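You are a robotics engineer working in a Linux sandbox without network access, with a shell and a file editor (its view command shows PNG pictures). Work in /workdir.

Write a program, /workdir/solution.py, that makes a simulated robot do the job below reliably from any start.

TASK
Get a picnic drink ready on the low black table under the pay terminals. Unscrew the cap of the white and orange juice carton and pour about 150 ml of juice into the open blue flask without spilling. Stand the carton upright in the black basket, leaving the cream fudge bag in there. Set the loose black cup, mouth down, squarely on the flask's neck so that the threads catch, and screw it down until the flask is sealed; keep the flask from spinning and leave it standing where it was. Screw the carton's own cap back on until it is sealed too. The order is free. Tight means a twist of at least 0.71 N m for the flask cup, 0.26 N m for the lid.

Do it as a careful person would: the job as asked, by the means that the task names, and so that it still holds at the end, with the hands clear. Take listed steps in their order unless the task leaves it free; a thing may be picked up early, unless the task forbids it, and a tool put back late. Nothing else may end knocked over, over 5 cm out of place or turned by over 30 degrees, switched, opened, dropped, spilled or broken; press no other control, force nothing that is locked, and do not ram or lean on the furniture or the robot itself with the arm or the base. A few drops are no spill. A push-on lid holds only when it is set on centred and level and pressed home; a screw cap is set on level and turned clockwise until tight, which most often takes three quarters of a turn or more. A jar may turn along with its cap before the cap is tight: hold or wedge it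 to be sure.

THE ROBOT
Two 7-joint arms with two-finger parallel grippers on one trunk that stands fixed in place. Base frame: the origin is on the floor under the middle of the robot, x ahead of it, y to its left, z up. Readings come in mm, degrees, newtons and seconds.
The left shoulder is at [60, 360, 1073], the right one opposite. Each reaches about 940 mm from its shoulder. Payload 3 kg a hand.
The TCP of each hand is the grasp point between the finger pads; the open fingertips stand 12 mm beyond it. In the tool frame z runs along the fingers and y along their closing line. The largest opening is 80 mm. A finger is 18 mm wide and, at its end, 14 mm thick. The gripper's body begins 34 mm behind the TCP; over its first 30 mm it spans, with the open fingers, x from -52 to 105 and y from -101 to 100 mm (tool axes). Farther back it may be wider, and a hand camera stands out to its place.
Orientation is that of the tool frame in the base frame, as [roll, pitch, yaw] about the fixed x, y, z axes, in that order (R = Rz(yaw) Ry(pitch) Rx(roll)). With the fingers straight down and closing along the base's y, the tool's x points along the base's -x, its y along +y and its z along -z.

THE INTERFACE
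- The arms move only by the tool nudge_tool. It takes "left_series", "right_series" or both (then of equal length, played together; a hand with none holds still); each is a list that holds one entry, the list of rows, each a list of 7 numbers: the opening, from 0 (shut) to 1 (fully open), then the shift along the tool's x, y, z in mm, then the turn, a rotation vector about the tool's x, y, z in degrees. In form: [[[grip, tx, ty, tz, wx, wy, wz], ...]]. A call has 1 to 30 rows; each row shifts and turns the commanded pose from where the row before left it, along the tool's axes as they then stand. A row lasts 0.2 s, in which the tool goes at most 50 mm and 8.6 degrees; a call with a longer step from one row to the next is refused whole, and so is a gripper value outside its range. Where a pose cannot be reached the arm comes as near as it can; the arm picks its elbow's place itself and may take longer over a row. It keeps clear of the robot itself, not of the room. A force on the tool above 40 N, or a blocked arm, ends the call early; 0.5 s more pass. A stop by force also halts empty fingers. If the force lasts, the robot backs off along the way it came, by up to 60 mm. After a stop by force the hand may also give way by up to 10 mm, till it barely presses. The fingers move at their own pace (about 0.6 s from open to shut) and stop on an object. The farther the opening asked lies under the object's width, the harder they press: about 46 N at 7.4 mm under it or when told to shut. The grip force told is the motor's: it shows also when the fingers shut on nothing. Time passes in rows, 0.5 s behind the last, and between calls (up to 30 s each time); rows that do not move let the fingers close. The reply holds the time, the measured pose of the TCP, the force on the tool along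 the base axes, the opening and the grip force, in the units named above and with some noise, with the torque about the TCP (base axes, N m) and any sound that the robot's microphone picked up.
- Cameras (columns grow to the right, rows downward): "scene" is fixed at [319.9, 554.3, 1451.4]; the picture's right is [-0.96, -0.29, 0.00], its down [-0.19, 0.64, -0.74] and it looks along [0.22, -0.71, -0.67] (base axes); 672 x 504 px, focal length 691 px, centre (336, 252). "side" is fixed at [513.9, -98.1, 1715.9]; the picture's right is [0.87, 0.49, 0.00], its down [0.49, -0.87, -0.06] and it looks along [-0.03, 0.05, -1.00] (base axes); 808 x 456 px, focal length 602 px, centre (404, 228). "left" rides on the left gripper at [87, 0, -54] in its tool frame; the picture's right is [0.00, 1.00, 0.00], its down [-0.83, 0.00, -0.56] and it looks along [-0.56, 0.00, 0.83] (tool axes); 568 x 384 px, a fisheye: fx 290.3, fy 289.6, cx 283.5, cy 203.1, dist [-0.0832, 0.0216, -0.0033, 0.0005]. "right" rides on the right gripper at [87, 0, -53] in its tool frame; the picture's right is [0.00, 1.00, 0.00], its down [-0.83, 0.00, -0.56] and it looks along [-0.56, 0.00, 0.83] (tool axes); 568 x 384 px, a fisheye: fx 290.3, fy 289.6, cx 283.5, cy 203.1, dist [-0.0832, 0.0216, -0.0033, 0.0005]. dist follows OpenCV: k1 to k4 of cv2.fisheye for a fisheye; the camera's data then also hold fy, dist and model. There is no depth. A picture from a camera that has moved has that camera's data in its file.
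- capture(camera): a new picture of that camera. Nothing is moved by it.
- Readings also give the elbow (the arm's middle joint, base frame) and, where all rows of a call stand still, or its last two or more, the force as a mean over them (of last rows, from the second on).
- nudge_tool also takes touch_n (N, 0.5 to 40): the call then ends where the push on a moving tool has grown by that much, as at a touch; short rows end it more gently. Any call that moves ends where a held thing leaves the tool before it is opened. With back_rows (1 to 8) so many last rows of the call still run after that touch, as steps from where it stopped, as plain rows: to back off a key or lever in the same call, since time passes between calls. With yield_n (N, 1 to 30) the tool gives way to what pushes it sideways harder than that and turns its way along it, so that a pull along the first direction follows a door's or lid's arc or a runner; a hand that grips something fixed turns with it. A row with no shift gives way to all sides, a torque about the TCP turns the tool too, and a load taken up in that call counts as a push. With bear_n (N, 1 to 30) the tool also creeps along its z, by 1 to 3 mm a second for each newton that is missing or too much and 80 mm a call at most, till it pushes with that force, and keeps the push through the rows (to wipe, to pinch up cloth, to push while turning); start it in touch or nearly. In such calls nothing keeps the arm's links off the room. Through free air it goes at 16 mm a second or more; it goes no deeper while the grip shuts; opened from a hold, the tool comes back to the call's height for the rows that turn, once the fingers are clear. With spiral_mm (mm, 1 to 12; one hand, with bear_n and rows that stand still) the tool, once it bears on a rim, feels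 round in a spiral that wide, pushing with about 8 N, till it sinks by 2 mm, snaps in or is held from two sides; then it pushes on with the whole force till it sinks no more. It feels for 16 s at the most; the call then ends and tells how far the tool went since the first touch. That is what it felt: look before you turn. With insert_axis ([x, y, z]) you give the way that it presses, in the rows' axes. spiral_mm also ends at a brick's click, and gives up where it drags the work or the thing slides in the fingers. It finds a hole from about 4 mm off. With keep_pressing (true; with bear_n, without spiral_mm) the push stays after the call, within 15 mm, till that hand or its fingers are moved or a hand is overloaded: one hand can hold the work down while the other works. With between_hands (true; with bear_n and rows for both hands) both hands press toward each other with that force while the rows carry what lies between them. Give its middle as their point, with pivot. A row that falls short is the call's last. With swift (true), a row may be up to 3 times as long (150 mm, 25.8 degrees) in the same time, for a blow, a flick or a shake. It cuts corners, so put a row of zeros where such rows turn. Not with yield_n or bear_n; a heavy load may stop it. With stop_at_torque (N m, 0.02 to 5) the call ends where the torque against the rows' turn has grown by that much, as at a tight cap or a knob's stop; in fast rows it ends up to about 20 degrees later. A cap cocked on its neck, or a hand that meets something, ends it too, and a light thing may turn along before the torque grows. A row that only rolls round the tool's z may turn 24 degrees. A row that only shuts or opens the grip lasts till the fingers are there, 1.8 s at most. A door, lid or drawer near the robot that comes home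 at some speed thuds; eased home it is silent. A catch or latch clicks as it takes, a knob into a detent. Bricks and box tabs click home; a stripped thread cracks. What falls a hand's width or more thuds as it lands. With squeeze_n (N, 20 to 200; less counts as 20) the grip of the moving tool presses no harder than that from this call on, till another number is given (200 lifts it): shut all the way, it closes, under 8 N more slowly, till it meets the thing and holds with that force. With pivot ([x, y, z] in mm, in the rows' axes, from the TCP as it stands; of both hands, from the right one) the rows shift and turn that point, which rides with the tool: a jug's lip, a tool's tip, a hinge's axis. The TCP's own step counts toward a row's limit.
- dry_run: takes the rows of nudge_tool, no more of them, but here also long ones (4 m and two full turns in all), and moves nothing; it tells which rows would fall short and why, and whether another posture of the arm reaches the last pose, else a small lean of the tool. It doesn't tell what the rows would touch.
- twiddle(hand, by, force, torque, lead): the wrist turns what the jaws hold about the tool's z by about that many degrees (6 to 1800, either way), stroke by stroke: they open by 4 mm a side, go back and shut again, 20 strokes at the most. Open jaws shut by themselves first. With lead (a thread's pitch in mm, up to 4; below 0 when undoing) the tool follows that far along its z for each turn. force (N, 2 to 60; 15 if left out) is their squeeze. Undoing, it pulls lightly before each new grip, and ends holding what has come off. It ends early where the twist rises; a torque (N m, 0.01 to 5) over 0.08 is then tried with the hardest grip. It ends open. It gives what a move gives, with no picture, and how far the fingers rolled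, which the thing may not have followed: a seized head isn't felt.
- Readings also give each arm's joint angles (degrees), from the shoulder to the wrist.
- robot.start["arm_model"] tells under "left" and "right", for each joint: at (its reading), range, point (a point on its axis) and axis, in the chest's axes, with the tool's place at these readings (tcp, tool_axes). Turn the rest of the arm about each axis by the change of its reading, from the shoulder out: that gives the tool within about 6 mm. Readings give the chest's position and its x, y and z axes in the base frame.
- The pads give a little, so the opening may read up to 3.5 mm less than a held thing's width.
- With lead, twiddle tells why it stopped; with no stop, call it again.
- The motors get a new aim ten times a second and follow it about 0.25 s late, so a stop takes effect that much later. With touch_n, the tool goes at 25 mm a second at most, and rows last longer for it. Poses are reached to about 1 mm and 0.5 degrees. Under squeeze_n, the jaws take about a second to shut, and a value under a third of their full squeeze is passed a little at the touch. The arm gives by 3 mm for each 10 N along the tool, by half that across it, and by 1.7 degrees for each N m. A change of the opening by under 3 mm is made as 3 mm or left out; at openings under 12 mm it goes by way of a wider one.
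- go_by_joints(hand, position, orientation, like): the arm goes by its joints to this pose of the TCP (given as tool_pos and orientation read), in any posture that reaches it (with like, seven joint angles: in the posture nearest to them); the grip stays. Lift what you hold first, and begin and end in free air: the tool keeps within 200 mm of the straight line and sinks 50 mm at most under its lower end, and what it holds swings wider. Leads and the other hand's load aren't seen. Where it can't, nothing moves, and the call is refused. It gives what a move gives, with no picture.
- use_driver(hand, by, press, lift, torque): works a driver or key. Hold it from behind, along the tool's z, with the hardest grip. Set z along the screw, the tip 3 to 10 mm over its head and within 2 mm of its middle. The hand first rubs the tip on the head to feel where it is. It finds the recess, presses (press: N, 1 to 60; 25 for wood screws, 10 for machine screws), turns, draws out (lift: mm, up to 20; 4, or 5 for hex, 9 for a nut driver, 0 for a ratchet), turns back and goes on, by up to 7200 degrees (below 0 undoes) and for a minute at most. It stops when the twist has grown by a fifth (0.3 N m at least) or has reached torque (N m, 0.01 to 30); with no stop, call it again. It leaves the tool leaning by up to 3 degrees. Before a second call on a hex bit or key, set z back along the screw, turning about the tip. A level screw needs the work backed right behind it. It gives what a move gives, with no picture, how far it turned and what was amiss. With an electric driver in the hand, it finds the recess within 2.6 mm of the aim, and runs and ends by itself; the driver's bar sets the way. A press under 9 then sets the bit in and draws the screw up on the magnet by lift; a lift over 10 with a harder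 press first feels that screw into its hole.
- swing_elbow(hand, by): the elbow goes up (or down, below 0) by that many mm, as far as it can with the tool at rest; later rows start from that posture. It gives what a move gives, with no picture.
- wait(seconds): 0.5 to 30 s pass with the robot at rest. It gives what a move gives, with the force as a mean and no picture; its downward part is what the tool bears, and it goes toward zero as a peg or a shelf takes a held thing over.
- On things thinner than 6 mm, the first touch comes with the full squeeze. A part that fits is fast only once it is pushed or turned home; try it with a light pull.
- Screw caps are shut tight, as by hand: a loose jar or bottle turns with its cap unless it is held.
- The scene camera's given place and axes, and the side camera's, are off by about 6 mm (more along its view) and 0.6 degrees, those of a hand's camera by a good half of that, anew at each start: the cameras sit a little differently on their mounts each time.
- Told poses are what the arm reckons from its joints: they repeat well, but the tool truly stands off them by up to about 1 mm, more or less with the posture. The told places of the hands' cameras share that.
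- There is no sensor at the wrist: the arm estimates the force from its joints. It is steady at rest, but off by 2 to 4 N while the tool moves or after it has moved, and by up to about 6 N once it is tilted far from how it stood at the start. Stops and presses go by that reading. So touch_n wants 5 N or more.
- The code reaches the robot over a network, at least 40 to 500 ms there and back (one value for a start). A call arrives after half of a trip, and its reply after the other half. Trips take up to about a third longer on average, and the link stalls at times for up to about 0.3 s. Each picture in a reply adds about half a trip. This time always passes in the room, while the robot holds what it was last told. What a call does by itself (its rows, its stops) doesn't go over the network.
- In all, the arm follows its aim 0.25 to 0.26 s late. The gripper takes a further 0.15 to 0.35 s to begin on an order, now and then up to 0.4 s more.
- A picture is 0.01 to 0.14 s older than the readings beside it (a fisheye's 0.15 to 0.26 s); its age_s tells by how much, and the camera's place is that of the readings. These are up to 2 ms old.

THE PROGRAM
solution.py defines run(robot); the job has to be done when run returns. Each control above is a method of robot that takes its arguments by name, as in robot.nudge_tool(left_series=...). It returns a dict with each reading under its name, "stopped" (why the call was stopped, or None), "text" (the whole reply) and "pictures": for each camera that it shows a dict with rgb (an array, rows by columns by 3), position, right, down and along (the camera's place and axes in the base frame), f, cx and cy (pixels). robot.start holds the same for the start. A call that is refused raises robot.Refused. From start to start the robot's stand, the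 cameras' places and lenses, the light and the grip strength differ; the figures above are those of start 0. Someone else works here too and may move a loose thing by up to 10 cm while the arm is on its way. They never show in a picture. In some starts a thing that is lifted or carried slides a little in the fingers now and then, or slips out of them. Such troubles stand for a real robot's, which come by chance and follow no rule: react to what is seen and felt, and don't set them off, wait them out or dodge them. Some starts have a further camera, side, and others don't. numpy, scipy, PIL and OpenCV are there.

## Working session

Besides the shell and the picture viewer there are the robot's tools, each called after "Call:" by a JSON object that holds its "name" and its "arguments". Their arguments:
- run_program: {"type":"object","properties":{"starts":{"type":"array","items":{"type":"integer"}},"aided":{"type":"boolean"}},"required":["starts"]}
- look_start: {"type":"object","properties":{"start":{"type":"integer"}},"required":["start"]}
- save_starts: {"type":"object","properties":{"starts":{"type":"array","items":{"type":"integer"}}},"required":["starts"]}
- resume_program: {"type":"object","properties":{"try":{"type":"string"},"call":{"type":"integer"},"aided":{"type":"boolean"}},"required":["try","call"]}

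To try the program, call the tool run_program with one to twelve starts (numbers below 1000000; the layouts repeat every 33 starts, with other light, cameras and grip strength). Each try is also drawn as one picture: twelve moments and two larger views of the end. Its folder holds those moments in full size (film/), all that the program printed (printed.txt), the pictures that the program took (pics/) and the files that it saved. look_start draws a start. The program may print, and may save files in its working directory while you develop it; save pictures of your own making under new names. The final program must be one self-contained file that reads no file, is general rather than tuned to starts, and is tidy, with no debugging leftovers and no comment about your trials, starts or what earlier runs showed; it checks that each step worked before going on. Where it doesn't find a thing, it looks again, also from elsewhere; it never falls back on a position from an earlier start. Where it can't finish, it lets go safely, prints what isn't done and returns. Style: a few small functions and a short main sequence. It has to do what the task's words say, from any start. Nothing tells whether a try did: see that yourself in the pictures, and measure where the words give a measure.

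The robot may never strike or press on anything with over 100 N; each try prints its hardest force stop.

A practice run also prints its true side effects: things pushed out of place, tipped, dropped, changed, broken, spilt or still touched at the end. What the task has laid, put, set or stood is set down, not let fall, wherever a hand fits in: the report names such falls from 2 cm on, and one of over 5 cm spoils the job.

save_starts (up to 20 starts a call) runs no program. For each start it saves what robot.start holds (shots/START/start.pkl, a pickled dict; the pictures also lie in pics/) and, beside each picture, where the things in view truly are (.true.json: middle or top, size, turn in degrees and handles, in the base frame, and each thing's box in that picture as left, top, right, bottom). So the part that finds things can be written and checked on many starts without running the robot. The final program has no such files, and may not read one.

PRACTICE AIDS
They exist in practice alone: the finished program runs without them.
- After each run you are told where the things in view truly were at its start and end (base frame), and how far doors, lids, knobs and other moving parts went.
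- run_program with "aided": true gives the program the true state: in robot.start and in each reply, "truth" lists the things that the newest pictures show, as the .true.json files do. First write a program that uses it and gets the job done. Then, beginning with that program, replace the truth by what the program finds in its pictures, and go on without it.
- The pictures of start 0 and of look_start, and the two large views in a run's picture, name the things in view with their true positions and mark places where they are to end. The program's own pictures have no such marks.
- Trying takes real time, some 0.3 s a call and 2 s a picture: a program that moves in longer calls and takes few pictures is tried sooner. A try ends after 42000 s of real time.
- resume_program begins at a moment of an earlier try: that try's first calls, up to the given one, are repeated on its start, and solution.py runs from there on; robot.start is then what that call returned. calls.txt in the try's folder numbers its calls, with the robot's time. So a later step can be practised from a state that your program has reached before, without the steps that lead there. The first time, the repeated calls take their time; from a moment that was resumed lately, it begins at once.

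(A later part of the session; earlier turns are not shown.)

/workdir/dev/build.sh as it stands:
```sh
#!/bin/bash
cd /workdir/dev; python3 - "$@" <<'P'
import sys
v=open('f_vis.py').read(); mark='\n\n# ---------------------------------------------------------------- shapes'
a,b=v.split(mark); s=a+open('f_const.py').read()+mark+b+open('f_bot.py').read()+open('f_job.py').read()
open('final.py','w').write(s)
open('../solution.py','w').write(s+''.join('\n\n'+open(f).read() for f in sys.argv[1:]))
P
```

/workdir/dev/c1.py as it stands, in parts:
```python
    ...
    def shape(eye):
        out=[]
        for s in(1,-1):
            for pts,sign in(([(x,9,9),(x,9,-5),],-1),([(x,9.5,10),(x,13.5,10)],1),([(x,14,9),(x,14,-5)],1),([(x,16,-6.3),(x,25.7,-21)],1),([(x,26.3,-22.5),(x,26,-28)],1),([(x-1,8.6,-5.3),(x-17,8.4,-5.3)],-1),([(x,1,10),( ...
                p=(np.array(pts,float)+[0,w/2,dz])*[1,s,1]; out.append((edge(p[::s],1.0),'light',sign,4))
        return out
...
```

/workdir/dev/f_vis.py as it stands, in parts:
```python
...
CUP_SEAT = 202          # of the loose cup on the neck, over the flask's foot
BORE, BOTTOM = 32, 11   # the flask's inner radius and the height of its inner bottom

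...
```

View /workdir/runs/020_start107/film.png

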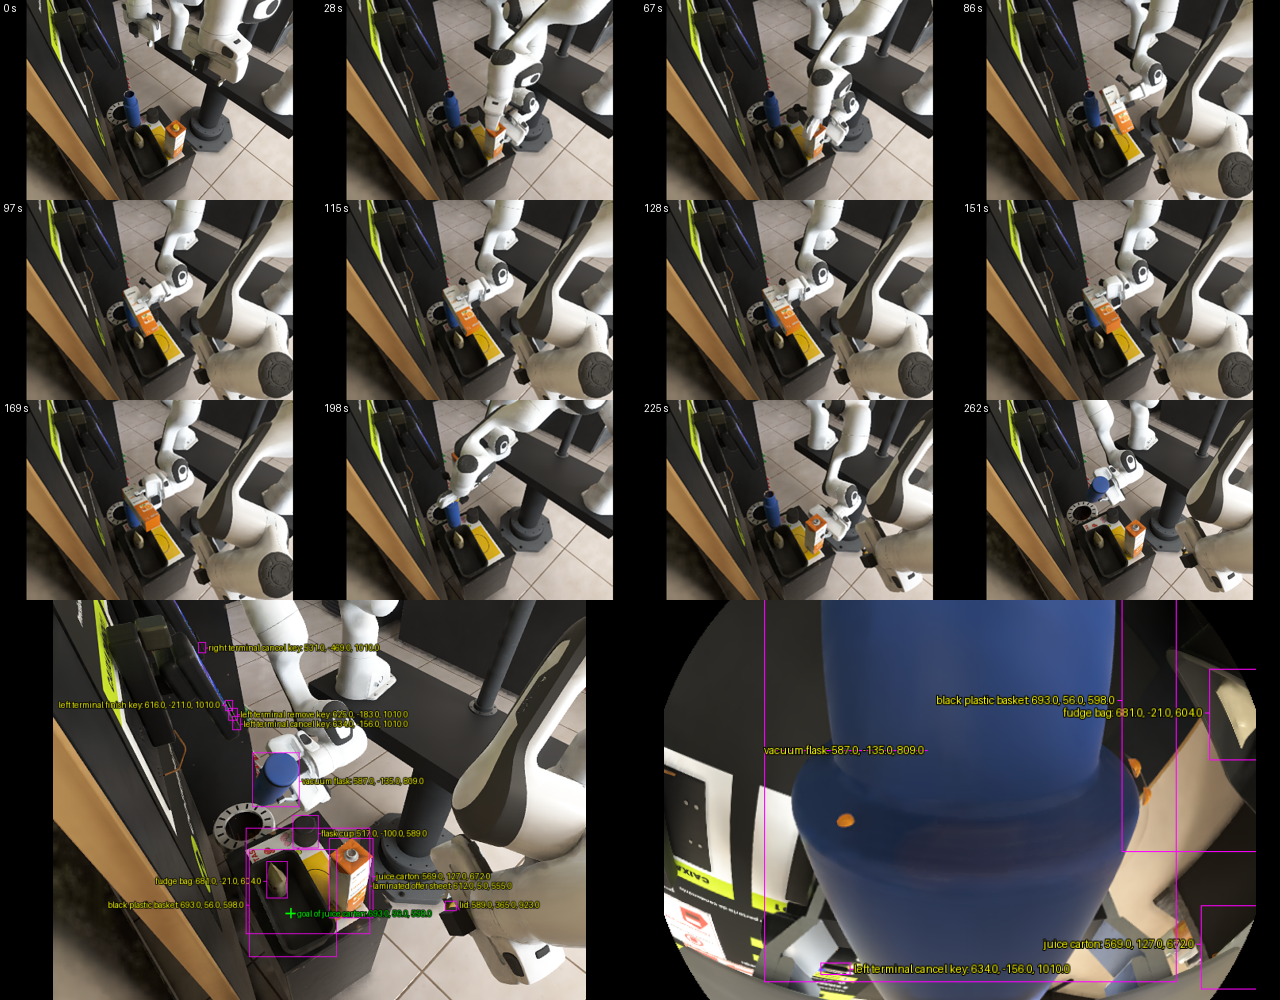

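```bash
cd /workdir/runs; ls 020_start107 020_start107/film; cat 020_start107/calls.txt | tail -8; tail -12 ../solution.py
```

```text
020_start107:
calls.txt
film
film.png
printed.txt
solution.py

020_start107/film:
00_0s.png
01_28s.png
02_67s.png
03_86s.png
04_97s.png
05_115s.png
06_128s.png
07_151s.png
08_169s.png
09_198s.png
10_225s.png
11_262s.png
131 234.5 s nudge_tool
132 237.9 s nudge_tool
133 239.4 s nudge_tool
134 243.0 s nudge_tool
135 244.9 s nudge_tool
136 246.9 s nudge_tool
137 252.9 s nudge_tool
138 261.7 s wait
            print(f'Stopped: {why}. Not done:', '; '.join(name for _, name in STEPS[done:]))
            return
    print('Done: the juice is in the flask, the carton is in the basket, and both are sealed.')


def run(robot):
    r = Arm.__new__(Arm); r.robot, r.side, r.readings, r.opening, r.load = robot, 'right', dict(robot.start), 80, None
    y = min((-95, -145, -195), key=lambda y: abs(y + 9 - r.pose[1, 3])); F = frame((619, y, 555))
    r.reach(F @ aim(-5, 0, 75, 135), F @ aim(-5, 0, 7, 135), pace=10); r.grip(0, squeeze_n=200)
    r.move(F @ aim(-5, 0, 7, 225), F @ aim(-5, 0, 40, 245))
    r.move(*(F @ aim(-5, 0, 40, 245, 0, a) for a in np.arange(6, 163, 6))); print(r.tilt)
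    r.call('wait', seconds=8)
```

```bash
cd /workdir/runs; python3 - <<'E'
import cv2,numpy as np,glob
a=cv2.imread('020_start107/film/11_262s.png'); b=cv2.imread('020_start107/film/10_225s.png'); print(a.shape)
h,w=a.shape[:2]
c=lambda x:cv2.resize(x[int(.3*h):int(.95*h),int(.15*w):int(.65*w)],None,fx=2.2,fy=2.2,interpolation=cv2.INTER_CUBIC)
cv2.imwrite('../dev/m2.png',np.hstack([c(b),c(a)]))
E
ls -t /workdir/pics | head
```

```text
(400, 640, 3)
```

View /workdir/dev/m2.png

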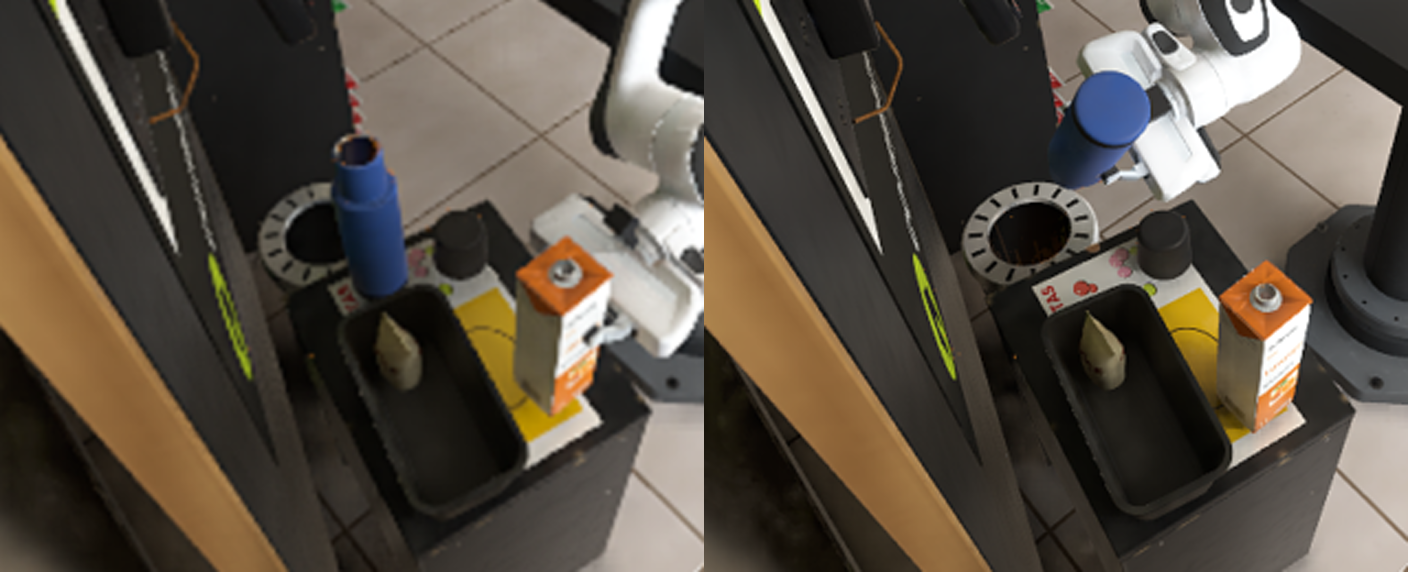

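```bash
cd /workdir/dev; sed -i 's/aim(-5, 0, 40, 245/aim(-5, 0, 60, 245/g; s/for a in np.arange(6, 163, 6)/for a in -np.r_[np.arange(6, 80, 6), np.arange(80, 100, .5), np.arange(100, 163, 4)]/' x_redump.py; ./build.sh x_redump.py; tail -5 ../solution.py
```

```text
    y = min((-95, -145, -195), key=lambda y: abs(y + 9 - r.pose[1, 3])); F = frame((619, y, 555))
    r.reach(F @ aim(-5, 0, 75, 135), F @ aim(-5, 0, 7, 135), pace=10); r.grip(0, squeeze_n=200)
    r.move(F @ aim(-5, 0, 7, 225), F @ aim(-5, 0, 60, 245))
    r.move(*(F @ aim(-5, 0, 60, 245, 0, a) for a in -np.r_[np.arange(6, 80, 6), np.arange(80, 100, .5), np.arange(100, 163, 4)])); print(r.tilt)
    r.call('wait', seconds=8)
```

Call:
{"name": "resume_program", "arguments": {"try": "019_start107", "call": 133, "aided": true}}

```text
start 107: the program ran to its end; ended at 272 s after 7 calls; force stops 0; side effects: flask tipped; spilled 141 ml or g; flask was pushed out of place; flask is still touched; open juice/cap is still touched; something was spilt; picture: runs/021_start107/film.png
truly, at the start (base frame, mm): juice carton middle [570.0, 130.0, 672.0], turned 180.0 degrees; vacuum flask middle [619.0, -145.0, 682.0], turned 180.0 degrees; black plastic basket top [693.0, 56.0, 558.0], turned -101.0 degrees; left terminal finish key middle [616.0, -211.0, 1010.0], slid to -0.0 (shut 0.0, open 3.0); left terminal remove key middle [625.0, -183.0, 1010.0], slid to -0.0 (shut 0.0, open 3.0); left terminal cancel key middle [634.0, -156.0, 1010.0], slid to -0.0 (shut 0.0, open 3.0); right terminal cancel key middle [531.0, -469.0, 1010.0], slid to -0.0 (shut 0.0, open 3.0); lid middle [570.0, 130.0, 787.0], turned 180.0 degrees
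truly, at the end (base frame, mm): juice carton middle [569.0, 127.0, 672.0], turned 180.0 degrees; vacuum flask middle [565.0, -142.0, 807.0], turned 171.0 degrees; black plastic basket top [693.0, 56.0, 558.0], turned -101.0 degrees; lid middle [589.0, 365.0, 923.0], turned 42.0 degrees; flask cup middle [517.0, -100.0, 589.0], turned 180.0 degrees; left terminal cancel key middle [634.0, -156.0, 1010.0], slid to -0.0 (shut 0.0, open 3.0); left terminal remove key middle [625.0, -183.0, 1010.0], slid to -0.0 (shut 0.0, open 3.0); left terminal finish key middle [616.0, -211.0, 1010.0], slid to -0.0 (shut 0.0, open 3.0); fudge bag middle [681.0, -21.0, 604.0], turned -99.0 degrees; laminated offer sheet middle [612.0, 5.0, 555.0], turned -101.0 degrees; black plastic basket middle [693.0, 56.0, 598.0], turned -105.0 degrees; right terminal cancel key middle [531.0, -469.0, 1010.0], slid to -0.0 (shut 0.0, open 3.0); right terminal remove key middle [521.0, -497.0, 1010.0], slid to -0.0 (shut 0.0, open 3.0); right terminal finish key middle [512.0, -524.0, 1010.0], slid to -0.0 (shut 0.0, open 3.0)
truly, parts that move: left terminal finish key slides from 0 (shut) to 3 (open) mm: -0 at the start, -0 to -0 on the way, -0 at the end; left terminal remove key slides from 0 (shut) to 3 (open) mm: -0 at the start, -0 to -0 on the way, -0 at the end; left terminal cancel key slides from 0 (shut) to 3 (open) mm: -0 at the start, -0 to -0 on the way, -0 at the end; right terminal cancel key slides from 0 (shut) to 3 (open) mm: -0 at the start, -0 to -0 on the way, -0 at the end; right terminal remove key slides from 0 (shut) to 3 (open) mm: -0 at the start, -0 to -0 on the way, -0 at the end; right terminal finish key slides from 0 (shut) to 3 (open) mm: -0 at the start, -0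 to -0 on the way, -0 at the end
160.00000000000003
```

```bash
cd /workdir/dev; sed -i 's/BORE, BOTTOM = 32, 11 /BORE, BOTTOM = 32, 12 /' f_vis.py; ./build.sh; python3 - <<'E'
import cv2,numpy as np,re
A=[];B=[]
for s in range(100,112):
    L=open(f'../runs/019_start{s}/log.txt').read().split('STEP _dump')[0]
    n=[int(x) for x in re.findall(r'#(\d+) \S+ \S+ l capture',L)][-3:]
    a,b=[cv2.imread(f'../runs/019_start{s}/c{k:03d}_left.png') for k in (n[0],n[2])]
    t=np.hstack([a[0:300,160:410],b[0:300,150:420]]); cv2.putText(t,str(s),(5,20),0,.7,(255,255,255),2); A.append(t)
cv2.imwrite('m3.png',np.vstack([np.hstack(A[i:i+3]) for i in range(0,12,3)]))
E
for s in 100 103 105; do sed -n '/POURED/,/STEP _dump/p' ../runs/019_start$s/log.txt | grep -v "      T\| wait \|capture" | cut -c1-125 | head -48 > /tmp/o$s; done; cat /tmp/o105; grep -h "locate flask_shape 1" ../runs/019_start1*/log.txt | awk '{print $5}' | sort -n | head -8 | tr '\n' ' '; grep -h "locate mouth_shape 1" ../runs/019_start1*/log.txt | awk '{print $5,$7,$8}' | tr '\n' ' '
```

```text
   POURED 129.63
#118 t=164.1 w=4239 r nudge_tool {'right_series': 12} -> [471.7, -265.0, 855.7] tilt 0.2 gw 65.5 gf 25.7 F [1.8, -0.8, 0.0] M
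#119 t=167.7 w=4252 l go_by_joints {'hand': 'left', 'position': [622.0, -21.0, 853.0], 'orientation': [180.0, -22.0, -90.0], 
#120 t=168.7 w=4255 l nudge_tool {'left_series': 2} -> [622.2, -21.0, 853.4] tilt 67.9 gw 26.3 gf 44.9 F [-1.3, 1.5, 1.3] Mz 
   locate flask_shape 1 support 0.98 foot [618.1, -194.2, 554.3] yaw -0.35 z [0.3, -0.1, 100.0] moved 3.77
   locate flask_shape 9 support 0.98 foot [618.1, -194.2, 554.3] yaw -0.3 z [0.3, -0.1, 100.0] moved 3.79
#122 t=170.5 w=4264 l nudge_tool {'left_series': 5} -> [618.7, -131.0, 831.8] tilt 68.3 gw 26.3 gf 45.1 F [0.9, -0.8, 1.4] Mz
   locate juice_shape 9 support 1.0 foot [618.5, -193.2, 605.1] yaw 0.0 z [-0.0, -0.0, 100.0] moved 4.28
#124 t=171.8 w=4272 l nudge_tool {'left_series': 3} -> [618.3, -128.8, 778.2] tilt 67.9 gw 26.3 gf 45.1 F [0.3, -1.0, 0.5] Mz
   locate juice_shape 9 support 1.0 foot [617.9, -193.9, 603.9] yaw 0.0 z [0.0, 0.0, 100.0] moved 5.47
   LEVEL 124.18 [617.9, -193.9, 554.3]
#126 t=173.4 w=4281 l nudge_tool {'left_series': 5} -> [618.0, -20.2, 852.1] tilt 67.9 gw 26.3 gf 44.8 F [-0.4, -1.5, 2.0] Mz
#127 t=177.1 w=4294 l go_by_joints {'hand': 'left', 'position': [605.0, 321.0, 929.0], 'orientation': [-155.0, 0.0, 165.0], '
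#128 t=179.7 w=4303 r nudge_tool {'right_series': 10} -> [575.7, -34.6, 852.7] tilt 0.0 gw 65.5 gf 25.5 F [0.0, 0.7, -1.1] Mz
   track carton_shape support 0.87 foot [583.9, -36.6, 707.5] moved [0.1, -0.9, 0.7] z [0.8, 0.3, 100.0]
#130 t=181.3 w=4311 r nudge_tool {'right_series': 5} -> [500.9, 80.1, 854.0] tilt 0.2 gw 65.5 gf 25.2 F [2.3, -0.1, -1.0] Mz 
#131 t=182.7 w=4316 l nudge_tool {'left_series': 4} -> [691.8, 297.0, 928.5] tilt 89.9 gw 26.3 gf 44.9 F [-0.4, -0.2, -0.9] M
   track lid_shape support 0.93 foot [690.8, 291.9, 919.3] moved [-0.2, -0.2, -0.2] z [10.8, 40.7, 90.7]
   locate flask_shape 1 support 0.68 foot [621.8, -197.1, 554.2] yaw 0.43 z [-0.1, 0.0, 100.0] moved 5.07
   locate flask_shape 9 support 0.69 foot [621.8, -197.3, 554.2] yaw 0.36 z [-0.1, 0.1, 100.0] moved 5.18
#133 t=186.5 w=4331 r nudge_tool {'right_series': 15} -> [564.0, -62.4, 812.5] tilt 49.7 gw 65.6 gf 25.5 F [1.4, 0.8, -0.5] M
   track carton_shape support 0.8 foot [590.8, 45.8, 718.4] moved [-0.3, 0.6, -0.1] z [-12.1, -75.2, 64.8]
   locate mouth_shape 1 support 0.64 foot [621.8, -195.1, 554.1] yaw 0.73 z [0.2, -0.1, 100.0] moved 1.91
   locate mouth_shape 9 support 0.63 foot [621.9, -195.1, 554.1] yaw 0.7 z [0.2, -0.1, 100.0] moved 1.87
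#135 t=188.5 w=4340 r nudge_tool {'right_series': 6} -> [630.3, -94.1, 813.4] tilt 55.0 gw 65.6 gf 25.4 F [1.5, -0.8, -0.4] M
   track carton_shape support 0.7 foot [658.9, 21.8, 729.9] moved [-0.5, -0.0, 0.1] z [-13.6, -80.7, 57.5]
   WEIGH 189.45 55 -42.16 poured 124.33 V0 315.28 q 0.0
   WEIGH 190.45 55 -42.16 poured 124.33 V0 315.28 q 0.0
   WEIGH 191.55 55 -41.18 poured 124.33 V0 315.28 q 0.0
   WEIGH 192.55 55 -41.18 poured 124.33 V0 315.28 q 0.0
   WEIGH 193.65 55 -41.18 poured 124.33 V0 315.28 q 0.0
#142 t=197.7 w=4508 r nudge_tool {'right_series': 16} -> [628.5, -101.7, 856.5] tilt 98.6 gw 65.6 gf 26.0 F [0.5, -0.2, -1.1]
   TIP 197.15 98.6
   track carton_shape support 0.61 foot [660.5, 38.9, 878.4] moved [-0.4, 0.2, 0.2] z [-15.9, -97.6, -14.8]
   locate carton_shape 9 support 0.61 foot [660.5, 38.9, 878.4] yaw -9.2 z [-15.9, -97.6, -14.8] moved 9.89
   WEIGH 198.65 98.6 -109.8 poured 139.63 V0 315.28 q 8.37
#145 t=205.3 w=4973 r nudge_tool {'right_series': 29} -> [637.5, -54.0, 854.5] tilt 0.3 gw 65.5 gf 25.7 F [2.9, -0.1, -0.3] M
   BACK 200.13 55
   POURED 150.33
#146 t=208.3 w=4985 r nudge_tool {'right_series': 12} -> [472.6, -265.7, 856.8] tilt 0.2 gw 65.5 gf 25.5 F [2.0, -0.4, 0.5] M
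#147 t=211.9 w=4996 l go_by_joints {'hand': 'left', 'position': [622.0, -22.0, 853.0], 'orientation': [180.0, -22.0, -90.0], 
#148 t=212.8 w=4999 l nudge_tool {'left_series': 2} -> [622.3, -22.3, 853.1] tilt 67.7 gw 26.3 gf 45.2 F [-0.6, -0.4, 0.2] Mz
   locate flask_shape 1 support 0.95 foot [618.2, -194.4, 554.1] yaw -0.34 z [0.2, -0.1, 100.0] moved 4.22
   locate flask_shape 9 support 0.96 foot [618.2, -194.4, 554.1] yaw -0.37 z [0.2, -0.1, 100.0] moved 4.22
#150 t=214.6 w=5007 l nudge_tool {'left_series': 5} -> [617.4, -130.5, 832.2] tilt 68.1 gw 26.3 gf 44.8 F [0.0, 0.4, 1.1] Mz 
   locate juice_shape 9 support 1.0 foot [618.2, -194.4, 613.8] yaw 0.0 z [0.0, -0.0, 100.0] moved 4.83
#152 t=215.9 w=5013 l nudge_tool {'left_series': 3} -> [618.7, -130.5, 777.8] tilt 68.1 gw 26.3 gf 45.4 F [-0.8, 0.8, -1.0] M
   locate juice_shape 9 support 1.0 foot [618.4, -194.2, 612.6] yaw 0.0 z [-0.0, -0.0, 100.0] moved 3.58
0.68 0.71 0.74 0.74 0.76 0.78 0.79 0.8 0.99 [621.3, -94.0, 0.83 [621.7, -94.6, 0.9 [622.2, -146.0, 0.84 [621.1, -196.5, 0.73 [622.0, -197.1, 0.94 [622.0, -94.7, 0.99 [621.2, -144.8, 0.95 [621.3, -146.2, 0.74 [621.4, -194.4, 0.64 [621.8, -195.1, 0.92 [622.2, -96.9, 0.85 [620.3, -95.5, 0.92 [620.5, -146.7, 0.98 [622.5, -198.1, 0.99 [619.8, -96.1, 0.86 [621.2, -97.2, 0.93 [620.2, -144.9, 0.8 [621.3, -145.9, 1.0 [620.2, -196.3, 0.94 [620.6, -196.8, 
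```

View /workdir/dev/m3.png

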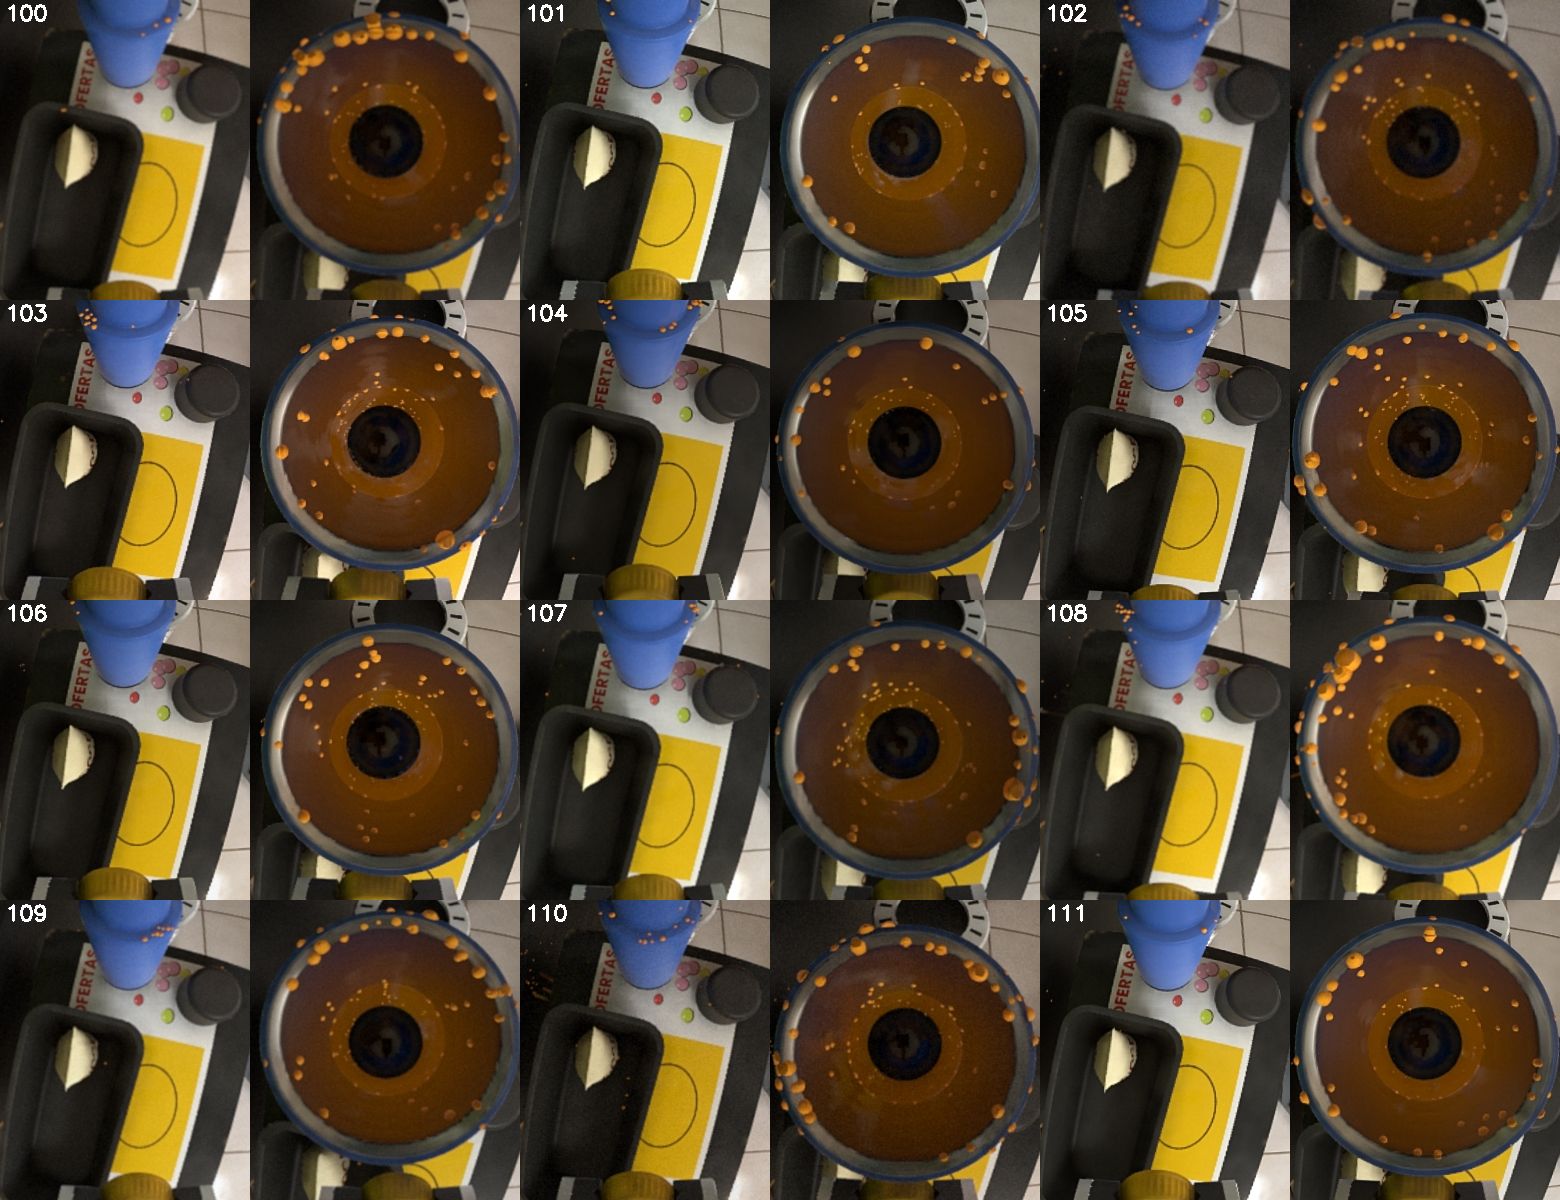

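```bash
cd /workdir/dev; cat build.sh; wc -l f_*.py final.py ../solution.py; cmp final.py ../solution.py; cat f_vis.py
```

```text
#!/bin/bash
cd /workdir/dev; python3 - "$@" <<'P'
import sys
v=open('f_vis.py').read(); mark='\n\n# ---------------------------------------------------------------- shapes'
a,b=v.split(mark); s=a+open('f_const.py').read()+mark+b+open('f_bot.py').read()+open('f_job.py').read()
open('final.py','w').write(s)
open('../solution.py','w').write(s+''.join('\n\n'+open(f).read() for f in sys.argv[1:]))
P
   230 f_bot.py
    29 f_const.py
   414 f_job.py
   323 f_vis.py
   996 final.py
   996 ../solution.py
  2988 total
"""Pour juice from a carton into a flask, close both, and stand the carton in a basket.

Things are found by fitting their outlines to the pictures of the two hand cameras.
Lengths are in mm, angles in degrees, and a pose is a 4 x 4 matrix in the base frame.
A thing's own frame lies in the middle of its foot, with z up.
"""
import itertools

import cv2
import numpy as np
from numpy.linalg import inv, norm
from scipy.spatial.transform import Rotation

X, Y, Z = np.eye(3)

LID_SEAT = 225          # of the shut lid, over the carton's foot
CUP_SEAT = 202          # of the loose cup on the neck, over the flask's foot
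BORE, BOTTOM = 32, 12   # the flask's inner radius and the height of its inner bottom


# ---------------------------------------------------------------- poses

def frame(place=(0, 0, 0), turn=(0, 0, 0)):
    """A pose from a place and a rotation vector."""
    T = np.eye(4)
    T[:3, :3] = Rotation.from_rotvec(np.array(turn, float), degrees=True).as_matrix()
    T[:3, 3] = place
    return T


def unframe(T):
    return np.r_[T[:3, 3], Rotation.from_matrix(T[:3, :3]).as_rotvec(degrees=True)]


def carry(T, points):
    return points @ T[:3, :3].T + T[:3, 3]


def heading(direction):
    return np.degrees(np.arctan2(direction[1], direction[0]))


def grid(*axes):
    return np.array(list(itertools.product(*axes)), float)


def box(half, step):
    """A grid of shifts, so far to either side along each axis."""
    return grid(*(step * np.arange(-round(h / step), round(h / step) + 1) for h in half))


def around(T, half, step, turns=(0,)):
    return [frame(shift) @ T @ frame(turn=angle * Z) for shift in box(half, step) for angle in turns]


def aim(azimuth, dip, back=0, up=0, left=0, roll=0):
    """A tool pose that points this way with the camera on top, placed so far from the origin."""
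    level = frame(turn=180 * (X + Z) / np.sqrt(2))
    return frame(turn=azimuth * Z) @ frame((-back, left, up), dip * Y) @ level @ frame(turn=roll * Z)


# ---------------------------------------------------------------- shapes
# A shape takes the eye's place in the thing's frame and lists the edges seen from there as
# (points, colour channel, sign, faintest step). Edges run clockwise round what they bound;
# the sign is 1 where the inside is higher in that channel, -1 where lower, 0 for either.

def edge(corners, count):
    """So many points along a polyline, each with a second one just ahead of it."""
    corners = np.asarray(corners, float)
    ends = np.r_[0, np.cumsum(norm(np.diff(corners, axis=0), axis=1))]
    at = (np.arange(count)[:, None] + [0.5, 0.6]) * ends[-1] / count
    return np.stack([np.interp(at, ends, c) for c in corners.T], axis=-1)


def arc(radius, z, start=0, end=-360):
    angle = np.radians(np.linspace(start, end, 49))
    return np.c_[radius * np.cos(angle), radius * np.sin(angle), np.full(49, z)]


def outline(cloud, eye, count):
    """The outline of a convex body."""
    rays = cloud - eye
    axis = rays.mean(0) / norm(rays.mean(0))
    right = np.cross(axis, [0.3, 0.5, 0.8])
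    flat = rays @ np.c_[right, np.cross(axis, right)] / np.maximum(rays @ axis, 1)[:, None]
    hull = cv2.convexHull(flat.astype(np.float32), returnPoints=False)[:, 0]
    return edge(cloud[np.r_[hull, hull[0]]], count)


def sleeve(radius, low, high, eye):
    """The borders of the near half of an upright tube: left, top, right and foot."""
    half = np.degrees(np.arccos(radius / max(norm(eye[:2]), radius + 1)))
    top = arc(radius, high, heading(eye) - half, heading(eye) + half)
    foot = top[::-1] + (low - high) * Z
    return [foot[-1], top[0]], top, [top[-1], foot[0]], foot


def placed(shape, T):
    return lambda eye: [(carry(T, points), *rest) for points, *rest in shape(carry(inv(T), eye))]


LID_BODY = np.r_[arc(13.3, 0), arc(13.3, 7.8), arc(11.9, 10.8)]
CUP_BODY = np.r_[arc(37.3, 0), arc(33.8, 60.4), arc(29.7, 65.3)]
CARTON_BODY = grid((-35, 35), np.linspace(-35, 35, 8), np.linspace(0, 222, 24))


def lid_shape(eye):
    return [(outline(LID_BODY, eye, 60), 'yellow', 1, 8)]


def cup_shape(eye):
    return [(outline(CUP_BODY, eye, 120), 'light', 0, 3)]


def carton_shape(eye):
    """The orange top with the flap that faces the eye, and the white body's two sides."""
    top = np.r_[grid((-32.3, 32.3), (-32.4, 32.4), [221.2]), grid((-35.5, 35.5), (-29.7, 29.7), [220.1])]
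    if abs(eye[0]) > 40:
        top = np.r_[top, [[35 * np.sign(eye[0]), 0, 188.8]]]
    posts = grid((-31.6, 31.6), (-33.3, 33.3), [0])
    leftward = np.cross(posts - eye, eye)[:, 2] / norm((posts - eye)[:, :2], axis=1)
    return [(outline(top, eye, 120), 'orange', 1, 9),
            (edge(posts[leftward.argmax()] + np.outer([150, 200], Z), 16), 'light', 1, 8),
            (edge(posts[leftward.argmin()] + np.outer([200, 150], Z), 16), 'light', 1, 8)]


def capped_shape(eye):
    return carton_shape(eye) + placed(lid_shape, frame(LID_SEAT * Z))(eye)


def spout_shape(eye):
    """The open carton from above."""
    facing = heading(eye)
    return carton_shape(eye) + [(edge(arc(15.9, 223, facing + 109, facing - 109), 40), 'orange', -1, 8),
                                (edge(arc(10.9, 233.3, facing + 237, facing + 123), 16), 'orange', -1, 8),
                                (edge(arc(9, 233.3), 36), 'light', -1, 4)]


def body_shape(eye):
    """The flask below its neck."""
    left, _, right, foot = sleeve(37.7, 13, 182, eye)
    return [(edge(border, count), 'blue', 1, 5) for border, count in ((left, 36), (right, 36), (foot, 24))]


def flask_shape(eye):
    neck = sleeve(27.1, 205, 255.6, eye)[:3]
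    return body_shape(eye) + [(edge(border, 24), 'blue', 1, 5) for border in neck]


def mouth_shape(eye):
    """The flask's mouth from close by: the far and the near lip, and the sides of the neck."""
    facing = heading(eye)
    left, _, right, _ = sleeve(27.9, 205, 250, eye)
    return [(edge(arc(22.4, 251.9, facing + 265, facing + 95), 40), 'light', -1, 8),
            (edge(arc(25.9, 253.5, facing + 250, facing + 110), 24), 'light', 1, 8),
            (edge(arc(24.2, 253.2, facing + 70, facing - 70), 30), 'light', -1, 5),
            (edge(left, 16), 'blue', 1, 5), (edge(right, 16), 'blue', 1, 5)]


def juice_shape(eye):
    """The juice's surface from above: a dark mirror inside the wetted wall."""
    return [(edge(arc(BORE, 0), 120), 'blue', 1, 5)]


def cupped_shape(eye):
    return body_shape(eye) + placed(cup_shape, frame(CUP_SEAT * Z))(eye)


def basket_shape(eye):
    """The outer and the inner edge of the rim."""
    def rim(radius):
        corners = [arc(radius, 83, -90 * k, -90 * k - 90) + [98.6 * a, 36.1 * b, 0]
                   for k, (a, b) in enumerate(((1, -1), (-1, -1), (-1, 1), (1, 1)))]
        return edge(np.concatenate(corners + corners[:1])[:-48], 120)
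    return [(rim(32.2), 'light', 0, 2), (rim(22.6), 'light', -1, 2)]


def finger_shape(opening):
    """The edges of a hand's own fingers, in the tool's frame."""
    lines = (([(8.3, 9.2, 9), (8.3, 9.2, -5)], -1, 14), ([(8.3, 14.8, 9), (8.3, 14.8, -5)], 1, 14),
             ([(8.3, 9.5, 10.3), (8.3, 13.5, 10.3)], 1, 4), ([(8.3, 1, 10.3), (8.3, 8, 10.3)], 0, 7),
             ([(8.3, 16.7, -6.3), (8.3, 26.6, -21)], 1, 16), ([(7.3, 8.6, -5), (-8.7, 8.4, -5)], -1, 14))
    edges = [(edge(((np.array(ends) + opening / 2 * Y) * [1, side, 1])[::side], count), 'light', sign, 4)
             for side in (1, -1) for ends, sign, count in lines]
    return lambda eye: edges


# ---------------------------------------------------------------- pictures

class View:
    """A hand camera's picture, with the camera's pose and a few colour channels."""

    def __init__(self, picture, mend=np.eye(4)):
        told = np.eye(4)
        told[:3] = np.c_[picture['right'], picture['down'], picture['along'], picture['position']]
        self.pose = told @ mend
        self.dist = picture['dist']
        self.focal = np.array([picture['f'], picture['fy']])
        self.centre = np.array([picture['cx'], picture['cy']])
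        r, g, b = cv2.split(cv2.GaussianBlur(picture['rgb'].astype(np.float32), (0, 0), 0.7))
        rows, cols = np.indices(r.shape)
        clear = np.hypot(cols - self.centre[0], rows - self.centre[1]) < r.shape[1] / 2 - 6
        self.channel = dict(light=60 * np.log(r + g + b + 30), blue=b - (r + g) / 2, orange=r - g, yellow=g - b,
                            clear=np.pad(clear[4:-4, 4:-4], 4).astype(np.float32))

    def project(self, points):
        p, k = carry(inv(self.pose), points), self.dist
        off = np.hypot(p[..., 0], p[..., 1]) + 1e-9
        angle = np.arctan2(off, p[..., 2])
        a = np.minimum(angle, 1.4) ** 2
        scale = angle * (1 + a * (k[0] + a * (k[1] + a * (k[2] + a * k[3])))) / off
        return p[..., :2] * scale[..., None] * self.focal + self.centre

    def trace(self, edges):
        """Where edge points fall in the picture, and their outward normals there."""
        px = self.project(edges)
        way = px[..., 1, :] - px[..., 0, :]
        return px[..., 0, :], way[..., ::-1] * [1, -1] / (norm(way, axis=-1, keepdims=True) + 1e-12)

    def sample(self, channel, px, blur=0):
        image = cv2.GaussianBlur(self.channel[channel], (0, 0), blur) if blur else self.channel[channel]
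        flat = px.reshape(len(px), -1, 2).astype(np.float32)
        return cv2.remap(image, flat, None, cv2.INTER_LINEAR, borderMode=cv2.BORDER_REPLICATE).reshape(px.shape[:-1])

    def hide(self, cloud):
        """Leave out the part of the picture that a convex body covers."""
        cv2.fillConvexPoly(self.channel['clear'], cv2.convexHull(self.project(cloud).astype(np.int32)), 0)

    def edges(self, shape, T):
        return placed(shape, T)(self.pose[:3, 3])


def search(views, shape, T, shifts, blur):
    """The best of these shifts of a shape's pose: its score and the pose."""
    shifts = shifts @ T[:3, :3].T
    total, count, whole = 0, 0, 0
    for view in views:
        for points, channel, sign, faint in view.edges(shape, T):
            px, normal = view.trace(points[::3] + shifts[:, None, None])
            along = normal[..., ::-1] * [1, -1]
            around = px[:, :, None] + blur * np.stack([-normal, normal, -along, along], axis=2)
            inner, outer, behind, ahead = view.sample(channel, around, blur / 2).transpose(2, 0, 1)
            step = (sign * (inner - outer) if sign else abs(inner - outer)) - abs(ahead - behind)
            clear = view.sample('clear', px)
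            total += (np.tanh(step / (3 * faint)) * clear).sum(1)
            count += clear.sum(1)
            whole += px.shape[1]
    score = total / (count + 0.2 * whole)
    return score.max(), frame(shifts[score.argmax()]) @ T


def match(view, points, channel, sign, faint, reach):
    """The picture's edge next to each point: where it is, its normal and how distinct it is."""
    px, normal = view.trace(points)
    out = np.arange(-reach - 1, reach + 1.1, 0.5)
    values = view.sample(channel, px[:, None] + normal[:, None] * out[:, None])
    steps = values[:, :-2] - values[:, 2:]
    steps = np.maximum(sign * steps, 0) if sign else abs(steps)
    before, here, after = steps[:, :-2], steps[:, 1:-1], steps[:, 2:]
    merit = (here >= before) * (here >= after) * np.sqrt(here) / (1 + (out[2:-2] / reach) ** 2)
    best = np.arange(len(px)), merit.argmax(1)
    a, b, c = before[best], here[best], after[best]
    offset = out[2:-2][best[1]] + 0.25 * np.clip((a - c) / np.minimum(a - 2 * b + c, -1e-6), -1, 1)
    clear = view.sample('clear', px) > 0.5
    return px + normal * offset[:, None], normal, clear * (merit[best] > 0) * b ** 2 / (b ** 2 + faint ** 2), clear


def fit(views, shape, guess, spread):
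    """Fit a pose that lies about spread (shift, turn) from the guess: its support and the pose.

    The support is the share of the edges in sight that the pictures bear out."""
    def pose(x):
        return guess @ frame(*np.split(x * spread, 2))

    x = np.zeros(6)
    for reach in (6, 4, 3, 2, 2):
        pieces = [(view, piece) for view in views for piece in view.edges(shape, pose(x))]
        target, normal, weight, clear = map(np.concatenate, zip(*(match(v, *piece, reach) for v, piece in pieces)))

        def misses(dx):
            change = pose(x + dx) @ inv(pose(x))
            px = np.concatenate([view.project(carry(change, piece[0][:, 0])) for view, piece in pieces])
            return ((px - target) * normal).sum(1)

        dx = np.zeros(6)
        miss = misses(dx)
        slope = np.stack([(misses(1e-3 * d) - miss) / 1e-3 for d in np.eye(6)], axis=1)
        for width in np.geomspace(reach, reach / 3, 6):
            w = weight / (1 + ((miss + slope @ dx) / width) ** 2) ** 2 / 3
            dx = -np.linalg.solve(slope.T * w @ slope + np.eye(6), slope.T * w @ miss + x)
        x = x + dx
    found = (weight > 0.4) & (abs(miss + slope @ dx) < 1.2)
    return found.sum() / max(clear.sum(), 0.25 * len(clear) / len(views)), pose(x)


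def locate(views, shape, guesses, extent, step, spread):
    """Search so far around each guess, from coarse to fine: the best support and its pose."""
    def pixels(T, length):
        return max(length * v.focal[0] / norm(v.edges(shape, T)[0][0][:, 0].mean(0) - v.pose[:3, 3]) for v in views)

    def scan(T, half, step):
        return search(views, shape, T, box(half, step), np.clip(0.6 * pixels(T, step), 1.5, 12))

    def refine(T, step):
        while pixels(T, step) > 3.5:
            T, step = scan(T, np.minimum(extent, step), step / 3)[1], step / 3
        return fit(views, shape, T, spread)

    ranked = sorted((scan(T, extent, step) for T in guesses), key=lambda found: -found[0])
    return max((refine(T, step) for _, T in ranked[:4]), key=lambda found: found[0])


def likelier(near, wide):
    """The fit where a thing was, unless a wider search has found a clearly better one."""
    return near if near[0] > wide[0] - 0.12 else wide


def calibrate(picture, tool, opening):
    """How a hand's camera sits off its told pose, from where it sees its own fingers."""
    view = View(picture)
    fingers = placed(finger_shape(opening), inv(view.pose) @ tool)
    support, pose = locate([view], fingers, [view.pose], (10, 10, 10), 2, (4, 4, 4, 0.35, 0.35, 0.35))
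    return support, inv(pose) @ view.pose
```

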